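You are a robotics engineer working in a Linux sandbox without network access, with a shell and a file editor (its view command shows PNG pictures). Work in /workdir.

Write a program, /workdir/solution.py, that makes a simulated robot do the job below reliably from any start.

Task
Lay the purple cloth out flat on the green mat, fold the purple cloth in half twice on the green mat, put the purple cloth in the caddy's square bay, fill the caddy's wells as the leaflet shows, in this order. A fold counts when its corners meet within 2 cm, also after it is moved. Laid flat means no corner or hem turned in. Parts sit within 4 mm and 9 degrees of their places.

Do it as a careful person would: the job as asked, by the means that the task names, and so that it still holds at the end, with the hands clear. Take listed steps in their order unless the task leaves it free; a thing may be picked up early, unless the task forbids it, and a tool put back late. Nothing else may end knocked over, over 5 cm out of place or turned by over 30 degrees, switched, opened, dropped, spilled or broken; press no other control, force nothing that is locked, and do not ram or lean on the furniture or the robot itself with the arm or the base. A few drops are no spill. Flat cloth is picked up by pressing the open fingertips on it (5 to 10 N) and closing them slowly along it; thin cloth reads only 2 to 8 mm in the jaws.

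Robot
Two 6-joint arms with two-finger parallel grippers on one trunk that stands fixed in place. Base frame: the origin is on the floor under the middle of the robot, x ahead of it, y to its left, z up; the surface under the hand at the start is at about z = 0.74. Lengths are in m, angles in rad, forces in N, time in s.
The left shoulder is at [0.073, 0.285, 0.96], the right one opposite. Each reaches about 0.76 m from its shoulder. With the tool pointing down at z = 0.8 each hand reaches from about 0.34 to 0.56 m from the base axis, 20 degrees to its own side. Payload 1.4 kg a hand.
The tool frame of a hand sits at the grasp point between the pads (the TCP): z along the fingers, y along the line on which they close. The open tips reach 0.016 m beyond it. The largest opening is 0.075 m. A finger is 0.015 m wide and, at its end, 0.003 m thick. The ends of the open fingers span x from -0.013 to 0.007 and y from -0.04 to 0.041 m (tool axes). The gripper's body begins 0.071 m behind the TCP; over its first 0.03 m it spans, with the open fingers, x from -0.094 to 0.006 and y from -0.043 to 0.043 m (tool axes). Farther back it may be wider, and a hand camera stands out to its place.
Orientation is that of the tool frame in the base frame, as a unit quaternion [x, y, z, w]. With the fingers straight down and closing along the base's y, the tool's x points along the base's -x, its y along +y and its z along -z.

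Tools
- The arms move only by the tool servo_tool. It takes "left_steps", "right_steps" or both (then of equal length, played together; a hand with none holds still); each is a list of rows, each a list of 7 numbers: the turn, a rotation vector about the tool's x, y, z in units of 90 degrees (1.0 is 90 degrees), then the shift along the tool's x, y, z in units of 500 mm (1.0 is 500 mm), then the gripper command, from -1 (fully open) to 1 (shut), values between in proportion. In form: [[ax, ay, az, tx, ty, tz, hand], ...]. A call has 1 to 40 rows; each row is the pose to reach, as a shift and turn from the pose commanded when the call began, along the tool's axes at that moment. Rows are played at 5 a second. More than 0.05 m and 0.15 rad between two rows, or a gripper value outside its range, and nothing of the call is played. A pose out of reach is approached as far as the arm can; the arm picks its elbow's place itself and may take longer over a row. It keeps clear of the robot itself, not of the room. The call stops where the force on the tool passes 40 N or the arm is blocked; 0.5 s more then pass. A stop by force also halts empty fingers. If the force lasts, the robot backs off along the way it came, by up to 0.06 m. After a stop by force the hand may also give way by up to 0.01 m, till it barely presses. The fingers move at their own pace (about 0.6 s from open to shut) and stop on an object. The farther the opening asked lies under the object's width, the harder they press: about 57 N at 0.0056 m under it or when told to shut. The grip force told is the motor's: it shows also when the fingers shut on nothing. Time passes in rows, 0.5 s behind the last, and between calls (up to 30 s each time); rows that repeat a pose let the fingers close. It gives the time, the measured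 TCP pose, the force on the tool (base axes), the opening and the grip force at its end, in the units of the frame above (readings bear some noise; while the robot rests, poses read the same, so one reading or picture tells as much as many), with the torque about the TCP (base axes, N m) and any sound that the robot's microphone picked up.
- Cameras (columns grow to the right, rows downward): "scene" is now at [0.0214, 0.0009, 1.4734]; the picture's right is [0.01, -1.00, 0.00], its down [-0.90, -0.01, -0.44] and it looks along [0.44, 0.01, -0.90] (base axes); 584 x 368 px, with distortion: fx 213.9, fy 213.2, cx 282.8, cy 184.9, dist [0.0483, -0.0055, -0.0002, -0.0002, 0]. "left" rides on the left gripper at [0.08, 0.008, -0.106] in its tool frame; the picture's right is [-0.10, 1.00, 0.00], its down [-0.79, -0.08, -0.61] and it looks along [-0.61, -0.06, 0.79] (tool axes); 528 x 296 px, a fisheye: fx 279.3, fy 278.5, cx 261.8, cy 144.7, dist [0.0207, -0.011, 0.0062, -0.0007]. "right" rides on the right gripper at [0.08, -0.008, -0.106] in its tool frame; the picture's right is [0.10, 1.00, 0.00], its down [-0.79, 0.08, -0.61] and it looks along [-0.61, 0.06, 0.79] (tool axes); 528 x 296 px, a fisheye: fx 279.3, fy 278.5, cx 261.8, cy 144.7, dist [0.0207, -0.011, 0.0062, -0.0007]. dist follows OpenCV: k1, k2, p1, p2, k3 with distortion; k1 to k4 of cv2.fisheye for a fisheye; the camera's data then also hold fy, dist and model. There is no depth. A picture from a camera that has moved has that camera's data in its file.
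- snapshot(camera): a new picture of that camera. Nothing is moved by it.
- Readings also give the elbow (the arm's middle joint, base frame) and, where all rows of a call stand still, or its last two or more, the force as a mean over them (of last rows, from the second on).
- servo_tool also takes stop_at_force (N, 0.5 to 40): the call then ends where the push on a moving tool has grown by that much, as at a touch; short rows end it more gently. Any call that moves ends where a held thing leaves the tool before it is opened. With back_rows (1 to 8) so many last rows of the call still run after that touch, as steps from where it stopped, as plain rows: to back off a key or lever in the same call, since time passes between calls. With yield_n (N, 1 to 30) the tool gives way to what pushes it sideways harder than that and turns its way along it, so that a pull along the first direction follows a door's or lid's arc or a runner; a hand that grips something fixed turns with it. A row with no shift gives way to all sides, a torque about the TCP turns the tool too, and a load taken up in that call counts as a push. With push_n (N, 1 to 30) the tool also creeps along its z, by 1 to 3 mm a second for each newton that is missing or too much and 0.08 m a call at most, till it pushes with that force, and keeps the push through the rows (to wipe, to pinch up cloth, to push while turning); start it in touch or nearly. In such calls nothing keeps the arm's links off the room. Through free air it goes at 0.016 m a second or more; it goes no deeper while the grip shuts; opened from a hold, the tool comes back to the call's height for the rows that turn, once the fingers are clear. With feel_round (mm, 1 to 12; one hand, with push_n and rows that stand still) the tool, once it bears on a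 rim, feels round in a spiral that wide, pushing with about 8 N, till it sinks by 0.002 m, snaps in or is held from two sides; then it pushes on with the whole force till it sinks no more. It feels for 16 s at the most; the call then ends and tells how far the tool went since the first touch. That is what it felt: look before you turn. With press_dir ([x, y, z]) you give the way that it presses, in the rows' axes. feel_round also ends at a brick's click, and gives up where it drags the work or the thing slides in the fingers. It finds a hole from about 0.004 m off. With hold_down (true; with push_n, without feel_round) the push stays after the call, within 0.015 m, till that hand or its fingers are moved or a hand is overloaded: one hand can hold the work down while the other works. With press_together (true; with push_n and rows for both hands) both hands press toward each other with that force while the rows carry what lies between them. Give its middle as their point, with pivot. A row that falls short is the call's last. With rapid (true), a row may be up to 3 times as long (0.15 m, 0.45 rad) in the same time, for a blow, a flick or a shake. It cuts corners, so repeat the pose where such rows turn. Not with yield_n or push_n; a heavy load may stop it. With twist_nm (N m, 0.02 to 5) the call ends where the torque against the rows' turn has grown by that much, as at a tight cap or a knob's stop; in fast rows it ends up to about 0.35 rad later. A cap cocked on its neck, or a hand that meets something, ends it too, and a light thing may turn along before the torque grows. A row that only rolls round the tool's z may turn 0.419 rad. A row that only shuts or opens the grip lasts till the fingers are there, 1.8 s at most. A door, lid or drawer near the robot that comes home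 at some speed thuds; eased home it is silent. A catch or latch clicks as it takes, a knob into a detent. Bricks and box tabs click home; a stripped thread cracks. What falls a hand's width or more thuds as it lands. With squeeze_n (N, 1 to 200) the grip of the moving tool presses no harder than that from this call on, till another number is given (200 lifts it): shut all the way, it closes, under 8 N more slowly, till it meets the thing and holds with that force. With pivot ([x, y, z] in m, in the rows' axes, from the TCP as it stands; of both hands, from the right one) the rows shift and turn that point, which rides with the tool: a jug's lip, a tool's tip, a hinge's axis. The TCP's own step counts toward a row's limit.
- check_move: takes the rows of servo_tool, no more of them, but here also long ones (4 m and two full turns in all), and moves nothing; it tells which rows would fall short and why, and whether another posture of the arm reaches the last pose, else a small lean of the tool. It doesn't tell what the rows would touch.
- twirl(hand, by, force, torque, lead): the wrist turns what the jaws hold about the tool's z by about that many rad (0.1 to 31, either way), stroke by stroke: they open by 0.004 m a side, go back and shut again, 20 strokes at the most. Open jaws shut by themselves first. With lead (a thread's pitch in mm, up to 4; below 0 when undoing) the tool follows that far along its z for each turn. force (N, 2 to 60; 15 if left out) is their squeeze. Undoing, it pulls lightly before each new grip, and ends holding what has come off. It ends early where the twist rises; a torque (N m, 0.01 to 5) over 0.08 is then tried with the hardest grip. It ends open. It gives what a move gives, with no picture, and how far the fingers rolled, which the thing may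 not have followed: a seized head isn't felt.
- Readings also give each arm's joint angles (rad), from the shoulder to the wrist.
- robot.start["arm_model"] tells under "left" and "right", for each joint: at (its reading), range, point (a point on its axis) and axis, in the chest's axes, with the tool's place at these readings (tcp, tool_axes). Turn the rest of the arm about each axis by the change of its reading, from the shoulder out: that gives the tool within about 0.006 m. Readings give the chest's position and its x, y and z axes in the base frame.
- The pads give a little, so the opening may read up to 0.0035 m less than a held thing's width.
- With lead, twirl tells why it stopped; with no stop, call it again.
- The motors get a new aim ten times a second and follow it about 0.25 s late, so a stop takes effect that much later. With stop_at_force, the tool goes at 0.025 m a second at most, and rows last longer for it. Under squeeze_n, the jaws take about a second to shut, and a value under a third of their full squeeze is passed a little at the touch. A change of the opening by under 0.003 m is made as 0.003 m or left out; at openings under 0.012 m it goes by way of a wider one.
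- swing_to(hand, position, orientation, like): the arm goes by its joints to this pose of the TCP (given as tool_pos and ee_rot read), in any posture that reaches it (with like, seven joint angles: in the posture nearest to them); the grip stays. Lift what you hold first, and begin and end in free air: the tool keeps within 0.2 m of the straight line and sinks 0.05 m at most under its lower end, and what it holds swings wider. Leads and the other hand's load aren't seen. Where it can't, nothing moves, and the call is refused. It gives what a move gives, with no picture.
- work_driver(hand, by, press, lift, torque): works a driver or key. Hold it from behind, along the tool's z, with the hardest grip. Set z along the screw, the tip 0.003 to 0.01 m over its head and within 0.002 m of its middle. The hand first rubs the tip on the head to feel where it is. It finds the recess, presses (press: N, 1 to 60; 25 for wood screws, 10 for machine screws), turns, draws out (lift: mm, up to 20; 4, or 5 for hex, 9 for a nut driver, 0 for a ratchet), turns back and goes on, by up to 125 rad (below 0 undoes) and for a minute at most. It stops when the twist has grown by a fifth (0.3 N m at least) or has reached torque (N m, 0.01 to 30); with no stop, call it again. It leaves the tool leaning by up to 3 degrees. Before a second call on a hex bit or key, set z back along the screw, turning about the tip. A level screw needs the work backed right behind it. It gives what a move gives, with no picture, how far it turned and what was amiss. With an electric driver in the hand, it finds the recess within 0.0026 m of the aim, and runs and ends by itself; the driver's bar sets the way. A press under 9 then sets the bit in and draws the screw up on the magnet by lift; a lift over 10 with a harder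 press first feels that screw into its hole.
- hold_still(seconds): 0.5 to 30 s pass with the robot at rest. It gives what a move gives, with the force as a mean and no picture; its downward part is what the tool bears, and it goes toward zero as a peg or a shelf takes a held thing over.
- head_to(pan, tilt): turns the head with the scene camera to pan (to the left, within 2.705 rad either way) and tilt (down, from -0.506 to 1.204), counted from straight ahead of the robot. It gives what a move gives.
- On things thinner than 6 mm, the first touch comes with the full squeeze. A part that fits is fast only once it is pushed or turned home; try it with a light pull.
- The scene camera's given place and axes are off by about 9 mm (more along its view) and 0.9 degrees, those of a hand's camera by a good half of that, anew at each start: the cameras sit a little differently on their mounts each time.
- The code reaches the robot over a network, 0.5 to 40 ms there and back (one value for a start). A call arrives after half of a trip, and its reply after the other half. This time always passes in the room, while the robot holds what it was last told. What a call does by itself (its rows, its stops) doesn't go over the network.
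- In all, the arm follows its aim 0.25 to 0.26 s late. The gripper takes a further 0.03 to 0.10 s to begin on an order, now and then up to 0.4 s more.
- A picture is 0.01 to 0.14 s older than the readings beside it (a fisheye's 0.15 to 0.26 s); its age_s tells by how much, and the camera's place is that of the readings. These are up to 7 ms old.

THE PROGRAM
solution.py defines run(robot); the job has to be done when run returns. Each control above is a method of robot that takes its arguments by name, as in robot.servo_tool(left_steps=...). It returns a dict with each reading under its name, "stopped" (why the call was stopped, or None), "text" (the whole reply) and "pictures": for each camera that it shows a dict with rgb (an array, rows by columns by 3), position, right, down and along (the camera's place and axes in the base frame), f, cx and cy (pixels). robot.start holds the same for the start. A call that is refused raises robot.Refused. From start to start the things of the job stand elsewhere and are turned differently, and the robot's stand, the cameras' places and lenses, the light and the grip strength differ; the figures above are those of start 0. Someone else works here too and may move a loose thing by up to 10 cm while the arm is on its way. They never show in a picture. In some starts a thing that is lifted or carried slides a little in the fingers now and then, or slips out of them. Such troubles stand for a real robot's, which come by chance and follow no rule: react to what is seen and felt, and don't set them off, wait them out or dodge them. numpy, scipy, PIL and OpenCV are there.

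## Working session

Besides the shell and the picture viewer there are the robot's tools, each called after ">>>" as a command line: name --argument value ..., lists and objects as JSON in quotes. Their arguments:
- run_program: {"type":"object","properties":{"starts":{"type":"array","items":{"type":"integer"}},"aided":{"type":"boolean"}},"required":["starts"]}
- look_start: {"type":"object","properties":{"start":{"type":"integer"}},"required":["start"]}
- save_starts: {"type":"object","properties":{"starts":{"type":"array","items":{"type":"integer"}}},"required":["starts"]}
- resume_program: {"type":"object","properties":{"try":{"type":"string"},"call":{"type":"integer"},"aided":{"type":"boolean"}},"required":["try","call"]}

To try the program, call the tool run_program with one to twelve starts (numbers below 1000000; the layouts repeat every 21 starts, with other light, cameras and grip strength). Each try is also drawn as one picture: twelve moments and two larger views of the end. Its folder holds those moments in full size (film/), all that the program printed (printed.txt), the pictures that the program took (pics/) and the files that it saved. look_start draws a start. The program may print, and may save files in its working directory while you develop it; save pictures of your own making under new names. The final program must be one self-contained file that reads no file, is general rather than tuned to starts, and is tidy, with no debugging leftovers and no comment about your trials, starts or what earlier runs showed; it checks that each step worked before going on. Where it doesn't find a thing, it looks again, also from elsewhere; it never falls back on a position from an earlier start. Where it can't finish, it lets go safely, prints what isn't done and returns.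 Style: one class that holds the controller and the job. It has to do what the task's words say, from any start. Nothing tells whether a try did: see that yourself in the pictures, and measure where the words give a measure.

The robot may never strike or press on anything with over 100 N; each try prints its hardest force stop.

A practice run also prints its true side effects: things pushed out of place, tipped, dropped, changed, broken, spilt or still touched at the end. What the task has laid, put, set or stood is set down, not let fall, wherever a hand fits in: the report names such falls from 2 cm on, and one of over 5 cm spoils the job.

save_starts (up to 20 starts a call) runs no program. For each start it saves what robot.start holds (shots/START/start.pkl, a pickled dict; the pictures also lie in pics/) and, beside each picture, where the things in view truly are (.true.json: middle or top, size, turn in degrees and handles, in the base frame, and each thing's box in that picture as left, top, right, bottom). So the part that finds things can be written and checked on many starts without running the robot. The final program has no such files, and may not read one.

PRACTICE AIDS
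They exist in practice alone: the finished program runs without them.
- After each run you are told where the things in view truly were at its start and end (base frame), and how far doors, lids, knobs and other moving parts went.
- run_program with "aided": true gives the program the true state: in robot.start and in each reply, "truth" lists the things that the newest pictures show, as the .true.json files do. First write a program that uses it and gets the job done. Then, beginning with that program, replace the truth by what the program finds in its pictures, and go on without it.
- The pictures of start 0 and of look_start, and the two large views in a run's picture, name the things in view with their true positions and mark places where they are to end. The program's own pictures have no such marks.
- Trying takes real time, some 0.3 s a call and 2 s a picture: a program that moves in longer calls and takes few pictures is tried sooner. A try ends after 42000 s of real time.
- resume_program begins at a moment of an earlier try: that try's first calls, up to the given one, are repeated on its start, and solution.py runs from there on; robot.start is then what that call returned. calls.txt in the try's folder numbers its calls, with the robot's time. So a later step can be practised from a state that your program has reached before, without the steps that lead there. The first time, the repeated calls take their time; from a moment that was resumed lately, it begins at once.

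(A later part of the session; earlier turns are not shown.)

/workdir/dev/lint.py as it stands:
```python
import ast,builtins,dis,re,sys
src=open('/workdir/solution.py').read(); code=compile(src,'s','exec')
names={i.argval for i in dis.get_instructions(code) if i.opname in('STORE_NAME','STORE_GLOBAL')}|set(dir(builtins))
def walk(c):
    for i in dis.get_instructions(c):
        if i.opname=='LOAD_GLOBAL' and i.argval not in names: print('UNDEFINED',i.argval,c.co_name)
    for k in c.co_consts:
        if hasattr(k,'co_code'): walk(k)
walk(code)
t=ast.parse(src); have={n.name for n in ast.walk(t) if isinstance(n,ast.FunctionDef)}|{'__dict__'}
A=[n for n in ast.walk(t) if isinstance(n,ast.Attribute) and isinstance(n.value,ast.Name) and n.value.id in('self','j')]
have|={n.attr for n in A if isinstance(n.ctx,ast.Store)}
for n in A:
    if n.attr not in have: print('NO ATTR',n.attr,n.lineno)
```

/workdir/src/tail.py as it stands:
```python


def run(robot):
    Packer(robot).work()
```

View /workdir/view/a.png

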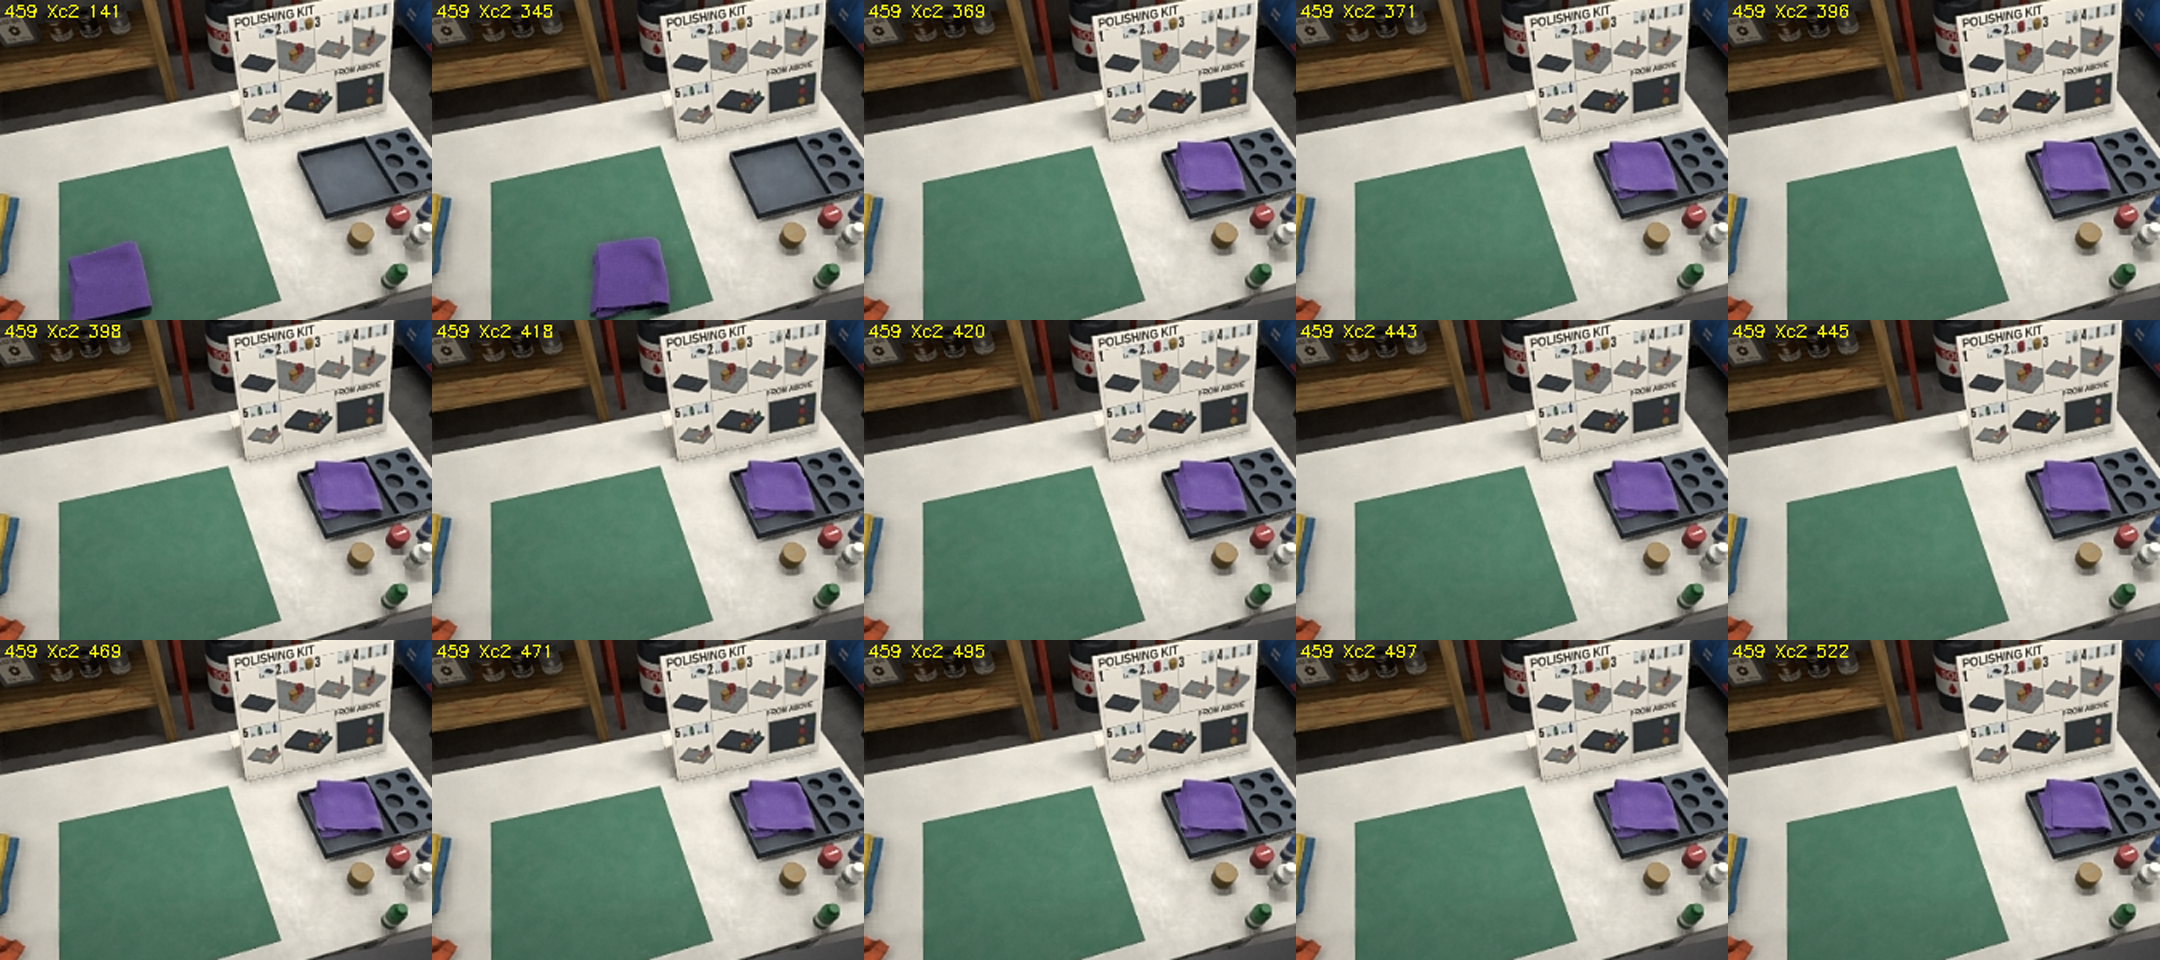

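```bash
cd /workdir && sed -n 141,266p src/p4_cloth.py; grep -n "OUTSIDE\|_BITE\|STACK_TILT" src/p[1235]*.py
```

```text
    def lies_flat(self, shape):
        corners = cloth_box(shape, self.sheet[2])[2]
        sides = np.linalg.norm(corners - np.roll(corners, 1, 0), axis=1)
        diagonals = np.linalg.norm(corners[:2] - corners[2:], axis=1) / np.sqrt(2)
        # A corner under the robot's shoulder plate is seen cut off.
        least = 0.915 if corners[:, 0].min() > 0.195 else 0.88
        return (min(*sides, *diagonals) > least * CLOTH_SIDE and shape.area > 0.9 * CLOTH_SIDE ** 2
                and np.abs(local(corners, self.mat)[:, :2]).max() < MAT_HALF)

    def draw_away(self, shape):
        """Pulls the open cloth by a far corner till the near one is clear of the robot's body. Gives its outline."""
        for _ in range(2):
            sheet, _, seen = cloth_box(shape, self.sheet[2])
            side, near, far = min((1, seen[1], seen[2]), (-1, seen[0], seen[3]), key=lambda entry: entry[1][0])
            lacking = np.interp(abs(near[1]), *NEAREST_CORNER) - near[0]
            if lacking < 0:
                break
            edge, closing = far + 0.012 * unit(near - far), sheet[2] - side * np.pi / 2
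            hand, shift = min(SIDE, key=lambda hand: distance(hand, edge)), min(lacking + 0.035, 0.085) * towards(sheet[2] - 0.1 * side)
            goal = {hand: self.plan_bite(hand, edge, closing, CORNER_BITE, 0.1, better_flipped(hand, (edge, closing)))}
            self.hover(goal, FULL_OPENING)
            pinned, axes = self.bite(goal, closing, CORNER_BITE)[hand], goal[hand][1]
            self.carry({hand: [(pinned + 0.015 * UP, axes), (pinned + 0.008 * UP + shift, axes)]}, 0.012)
            self.grip({hand: 0.025}, 2)
            shape = self.survey_cloth()
        return shape

    def choose_hem(self, shape):
        """The corners, for the right and the left hand, that most likely end one free hem."""
        options = []
        for pair in combinations(shape.corners, 2):
            right, left = sorted(pair, key=lambda corner: corner.point @ towards(self.mat[2] + 2.0))
            length = np.linalg.norm(right.point - left.point)
            if abs(length / CLOTH_SIDE - 0.96) < 0.1 and max(distance("right", right.point), distance("left", left.point)) < 0.72:
                shadow = hem_shadow(shape.view, right.point, left.point)
                height = RAISED_Z if shadow > 0.28 else CLOTH_Z
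                options.append((shadow - 2 * (right.share + left.share),
                                {"right": corner_at(right, height), "left": corner_at(left, height)}))
        if not options:
            raise Trouble("no free hem of the cloth is to be seen")
        return max(options, key=lambda option: option[0])[1]

    def inspect_corner(self, hand, corner):
        """The corner as the hand sees it from over the cloth, where it stands out against the table."""
        sight = towards(heading(corner.point - corner.eye)) + 0.7 * corner.outward
        roll = np.clip(wrap(heading(sight) - bearing(hand, corner.point)), -1.4, 1.4)
        self.rise(hand)
        self.swing({hand: self.viewpoint(hand, corner.point, 0.24, roll)}, {hand: FULL_OPENING})
        return corner_near(self.look(hand), corner.point, corner.outward).point

    def plan_scoop(self, hand, point, inward, flipped):
        """The fingertips' way for slipping one finger under a raised corner."""
        options = []
        for swivel, tilt, lean, flip in product((0, -0.25, -0.5, 0.25), (0.7, 0.55, 0.85, 1.0), np.arange(-0.6, 0.61, 0.15), (0, 1)):
            way, end = towards(inward + swivel), point + (0.025 - 0.008 * abs(lean)) * towards(inward) + 0.01 * abs(lean) * UP
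            axes = jaw_axes(inward + swivel, tilt, lean, flip)
            middle = 0.015 * axes[:, 1] * np.sign(axes[:, 1] @ way)
            poses = [(end - back * way + lift * UP + middle, axes) for back, lift in
                     ((0.036, 0.012), (0.036, -0.01), (0.008, -0.01), (0.006, 0.001))]
            room = self.clearance(poses[1], 0.03)[1]
            options.append((np.hypot(swivel, tilt - 0.7) + 2.5 * abs(lean) + 60 * max(0.015 - room, 0) + (flip != flipped), poses, flip))
        return self.choose(hand, options, 0.03, room=(-1, 0.002))

    def plan_nip(self, hand, tip, closing, flipped):
        """The most upright pose in which the hand can come down on `tip`."""
        options = []
        for swivel, lean, aside, flip in product((0, 0.2, -0.2, 0.4, -0.4), np.arange(0, 1.1, 0.05), (0, 0.5, -0.5, 1, -1), (0, 1)):
            axes = turn(lean * towards(bearing(hand, tip) + aside - np.pi / 2)) @ jaw_axes(closing + swivel, 0, 0, flip)
            options.append((abs(swivel) + lean + abs(axes[2, 1]) + 0.3 * (flip != flipped), [(tip, axes), (tip + 0.05 * UP, axes)], flip))
        return self.choose(hand, options, 0.04)

    def scoop_corner(self, hand, poses):
        """Slips one finger under a corner that lies on other layers, higher or lower till the jaws hold that layer alone."""
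        self.hover({hand: poses[0]}, 0.03, rise=0.03)
        self.look(hand)
        lift = 0
        for _ in range(3):
            self.follow({hand: poses[:1]}, 0.012)
            self.settle({hand: poses[0][0]}, 0.002)
            self.follow({hand: [(tip + lift * UP, axes) for tip, axes in poses[1:]]}, 0.006)
            self.grip({hand: 0.0}, 4, squeeze_n=200)
            if self.holds_cloth(hand) and self.width(hand) < 0.004:
                return
            lift += 0.005 if self.holds_cloth(hand) else -0.004
            self.grip({hand: 0.03}, 3)
        self.follow({hand: poses[:1]}, 0.012)

    def nip_corner(self, hand, pose, raised):
        """Takes a corner from above, with the fingers centred on the cloth's tip if that stands up."""
        tip, axes = pose
        self.hover({hand: pose}, 0.042)
        view, offsets = self.look(hand), np.outer(np.arange(-0.03, 0.031, 0.001), unit(axes[:, 1] * [1, 1, 0]))
        across = sample(view.purple, project(view, tip + 0.01 * UP + offsets))
        if across.sum() < 6:
            raise Trouble("a corner of the cloth is not where it was expected")
        tip = tip + raised * across @ offsets / across.sum()
        self.touch_down({hand: (tip, axes)}, 0 if raised else 7.0, 0.028)
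        self.grip({hand: 0.0}, 4, squeeze_n=200)

    def take_corner(self, hand, corner, facing):
        """Takes hold of a hem's corner. Gives the fingertips' offset from it, their spot on the hem and the hand's flip."""
        inward, closing, drawn_in = {"left": (-1.2, 0.2, 0.024), "right": (0.7, 0.5, -0.01)}[hand]
        point = self.inspect_corner(hand, corner)
        raised = point[2] > CLOTH_Z + 0.005
        flipped = better_flipped(hand, (point, facing + closing), (place([-0.13, 0.14 * SIDE[hand], 0], self.sheet), self.sheet[2]))
        if raised and hand == "right":
            with suppress(Trouble):
                poses, flipped = self.plan_scoop(hand, point, facing + closing, flipped)
                self.scoop_corner(hand, poses)
                offset = self.pose(hand)[0] - point
        if not self.holds_cloth(hand):
            offset = (0.012 if raised else 0.017) * towards(facing + inward)
            tip = at_height(point + offset, RAISED_Z - 0.016 if raised else MAT_Z)
            poses, flipped = self.plan_nip(hand, tip, facing + closing, flipped)
            self.nip_corner(hand, poses[0], raised)
        if not self.holds_cloth(hand):
            raise Trouble(f"the {hand} hand missed its corner of the cloth")
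        return offset, hem_spot(hand, offset + drawn_in * towards(facing), facing), flipped

    def carry_hem(self, hold, frame, stations, slack=-0.001):
        """Carries the hem's middle through stations: x and z in `frame`, the hands' tilt, and y if it is not 0."""
        routes = {hand: [(place([x, sum(y) - slack * SIDE[hand], z] + spot, frame), jaw_axes(frame[2], tilt, SPLAY * SIDE[hand], flipped))
                         for x, z, tilt, *y in stations] for hand, (spot, flipped) in hold.items()}
        self.carry(routes)
        return {hand: route[-1][0] for hand, route in routes.items()}
```

```bash
cd /workdir && ls && cat mk.sh && cat src/p0_head.py
```

```text
__pycache__
d2.sh
d3.sh
d4.sh
dbg.sh
dd.sh
dev
f2.npy
mk.sh
pics
runs
safe_169.py
shots
solution.py
src
start0
view
#!/bin/bash
# usage: mk.sh [experiment file]
cd /workdir
if [ -n "$1" ]; then cat src/p*.py dev/devtools.py "$@" > solution.py; else cat src/p*.py src/tail.py > solution.py; fi
python3 -m py_compile solution.py
python3 dev/lint.py
"""Lay the purple cloth flat, fold it twice, stow it in the caddy and fill the caddy's wells.

The green mat anchors the frame in which everything is measured. Each hand picture is
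registered on the edges of the mat and the caddy, and these registrations keep a model of
each arm's errors up to date, so that all goals can be given as true poses.
"""
from collections import namedtuple
from contextlib import contextmanager, suppress
from functools import lru_cache
from itertools import combinations, product
from types import SimpleNamespace

import cv2
import numpy as np
from scipy.optimize import least_squares
from scipy.spatial.distance import cdist
from scipy.spatial.transform import Rotation

# ---- The robot -------------------------------------------------------------------------
SIDE = {"left": 1, "right": -1}
JOINT_RANGE = np.array([[-2.583, 3.019], [-1.536, 2.059], [0.035, 3.054],
                        [-1.536, 1.536], [0.035, 3.107], [-2.059, 2.059]])
JOINT_LAG = np.array([0.005, 0.016, 0.012, 0.007, 0.007, 0.006])
MOST_ROLL = 1.92
UPPER_ARM, FOREARM, WRIST_DROP = 0.264, np.array([0.245, 0.0, 0.06]), 0.074
WRIST_TO_TCP = np.array([0.0439, 0.0, 0.1663])
DOWN = np.diag([-1.0, 1.0, -1.0])
UP = np.array([0.0, 0.0, 1.0])
FULL_OPENING = 0.075
TIP = np.array([0.0, 0.0, 0.016])
# Outline of the finger on the +y side as the hand camera sees it; y counts from its pad.
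FINGER = np.array([[0.0082, 0.0221, -0.0532], [0.0072, 0.0071, -0.0141], [0.0054, 0.0033, 0.016],
                   [0.0046, 0.0007, 0.016], [-0.0052, 0.0006, 0.016], [-0.0166, 0.0003, 0.0004],
                   [-0.0393, 0.0008, -0.0276]])
# Balls round the wrist, the gripper, its camera and its fingers: place in the tool frame and radius.
HAND_BALLS = np.array([[-0.045, 0, -0.167, 0.055], [-0.042, 0, -0.068, 0.08], [0.082, 0, -0.118, 0.04], [-0.017, 0, -0.003, 0.052]])
SHOULDER_PLATE = ([-1, -0.42, 0.8], [0.146, 0.42, 0.845])
# Spread of an arm's errors: joint zeros, sag of joints 2 to 5, base place and tilt, tool place and tilt.
ARM_SPREAD = np.array([0.02, 0.03, 0.03, 0.04, 0.04, 0.04, 0.003, 0.003, 0.015, 0.015,
                       0.02, 0.02, 0.01, 0.012, 0.015, 0.02, 0.002, 0.002, 0.003, 0.007, 0.007, 0.007])

# ---- The things of the job -------------------------------------------------------------
TABLE_Z, MAT_Z, MAT_HALF = 0.74, 0.741, 0.22
# The caddy's own frame: x away from the robot, y from the wells towards the square bay.
CADDY_HALF = np.array([0.0965, 0.1575])
BAY_MIDDLE, BAY_HALF, BAY_Z, WALL_Z = np.array([0.0, 0.061]), 0.0925, 0.745, 0.77
BLOCK_Z, WELL_Z = 0.766, 0.746
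WELLS = np.array([[-0.060, -0.0665, 0.026], [0.002, -0.0665, 0.023], [0.060, -0.0665, 0.020],
                  [-0.068, -0.1265, 0.012], [-0.027, -0.1265, 0.014], [0.018, -0.1265, 0.016],
                  [0.066, -0.1265, 0.018]])
# The hands keep out of the room behind the caddy, where the leaflet leans.
LEAFLET_ROOM = ([0.135, -0.3, 0], [1, 0.3, 1.02])
# The parts in the leaflet's order. For shares of the height, `profile` gives the share of the radius, `band` the
# edges of a label, and `looks` the logarithms of red and blue over green and the brightness beside the table's.
Part = namedtuple("Part", "name step well radius height profile band looks")
TIN = (0, 0.91), (0.04, 0.97), (0.72, 0.97), (0.74, 1), (0.96, 1), (1, 0.94)
BOTTLE = (0, 0.9), (0.02, 1), (0.72, 1), (0.82, 0.58), (0.98, 0.58), (1, 0.52)
BRUSH = (0, 0.88), (0.02, 1), (0.6, 1), (0.62, 0.93), (0.74, 0.86), (0.98, 0.98), (1, 0.9)
PARTS = (
    Part("chrome paste tin", 1, 1, 0.022, 0.040, TIN, (), ((0.4, 0.7, 0, 0.22), (0.7, 0.8, 0, 0.22), (1, 0.75, 0.03, 0.5))),
    Part("wax tin", 1, 0, 0.025, 0.040, TIN, (), ((0.4, 0.17, -0.4, 0.28), (0.7, 0.17, -0.45, 0.28), (1, 0.17, -0.35, 0.62))),
    Part("alloy polish bottle", 2, 2, 0.019, 0.085, BOTTLE, (0.46, 0.6),
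         ((0.12, 0, -0.02, 0.55), (0.36, 0, -0.02, 0.67), (0.53, 0, -0.02, 0.34), (0.68, 0, 0, 0.75), (0.9, 0, 0, 0.85), (1, 0, 0, 1.3))),
    Part("spoke brush", 3, 4, 0.013, 0.075, BRUSH, (0.61, 0.74),
         ((0.15, 0.22, -0.36, 0.33), (0.48, 0.22, -0.36, 0.36), (0.88, 0.04, -0.03, 0.2), (1, 0.06, -0.04, 0.34))),
    Part("touch-up paint bottle", 3, 3, 0.011, 0.060, BOTTLE, (0.44, 0.7),
         ((0.15, 0, -0.03, 0.22), (0.56, 0, 0, 0.55), (0.85, 0, 0, 0.2), (1, 0, 0, 0.33))),
    Part("saddle soap bottle", 4, 6, 0.017, 0.080, BOTTLE, (0.24, 0.41),
         ((0.12, -0.3, -0.22, 0.27), (0.32, -0.05, -0.05, 0.5), (0.52, -0.4, -0.28, 0.3), (0.68, -0.4, -0.28, 0.32),
          (0.9, -0.48, -0.32, 0.3), (1, -0.4, -0.26, 0.52))),
    Part("visor spray bottle", 4, 5, 0.015, 0.090, BOTTLE, (0.24, 0.4),
         ((0.12, -0.22, 0.33, 0.3), (0.32, -0.03, 0.05, 0.55), (0.52, -0.28, 0.42, 0.36), (0.68, -0.3, 0.44, 0.37),
          (0.9, -0.4, 0.52, 0.33), (1, -0.3, 0.46, 0.54))))
CLOTH_SIDE, CLOTH_Z, STRIP_Z, STACK_Z, RAISED_Z = 0.30, 0.745, 0.747, 0.755, 0.763
# A part is tilted by this angle as it enters its well.
DIP = 0.13
# The least x at which an upright hand can pinch a hem beside the robot's shoulder plate.
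NEAREST_CORNER = (0.28, 0.32, 0.39, 0.45), (0.22, 0.25, 0.25, 0.215)
# In a bite at the cloth's edge, the outer fingertip comes down this far beside it.
OUTSIDE = 0.011
CORNER_BITE, STRIP_BITE = 0.021, 0.029
# A bite at a corner takes up this much of the cloth's length.
PLEAT = {"left": 0.0075, "right": 0.02}
# A hand that leans outwards as it bites keeps the side hem taut once it has straightened up.
BITE_LEAN = {"left": 0.1, "right": -0.45}
SPLAY = 0.1
# In the second fold, the fingers take the end of the strip this far from its corners.
STRIP_GRIP = 0.062
SINK = 0
CREASE_GAIN, CREASE_AT = 0, 0.147
# Stations of the second fold: shift away from the corners' side, share of the way, height, tilt and roll.
SECOND_FOLD = ((0, 0, 0.008, 0.1, 0), (0, 0.135, 0.065, 0.1, 0), (0, 0.31, 0.118, -0.05, 0),
               (0.012, 0.55, 0.134, -0.4, 0), (0.012, 0.81, 0.1, -0.85, 0.25), (-0.024, 0.96, 0.055, -1.1, 0.25),
               (-0.014, 1.02, 0.026, -1.1, 0.1), (0.001, 1.032, 0.018, -1.1, 0))
STACK_BITE, STACK_TILT, STOW_OPENING = 0.027, 0.15, 0.046
# For a short and a long way to the bay, the folded cloth arrives straight if drawn this far from its edge's middle.
STOW_ASIDE = (0.3, 0.45), (0.001, -0.006)
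# It trails as if it ran on an axle this far behind the fingers.
TOWED_LENGTH = 0.1
# In the first fold, the hands start to lay the hanging cloth down this far before the middle of its place.
STRIP_START = 0.155
# A corner of the cloth's outline as seen from `eye`; `share` tells how much of a disc round it is cloth.
Corner = namedtuple("Corner", "point outward share eye")


class Trouble(Exception):
    """A step did not work out."""
```

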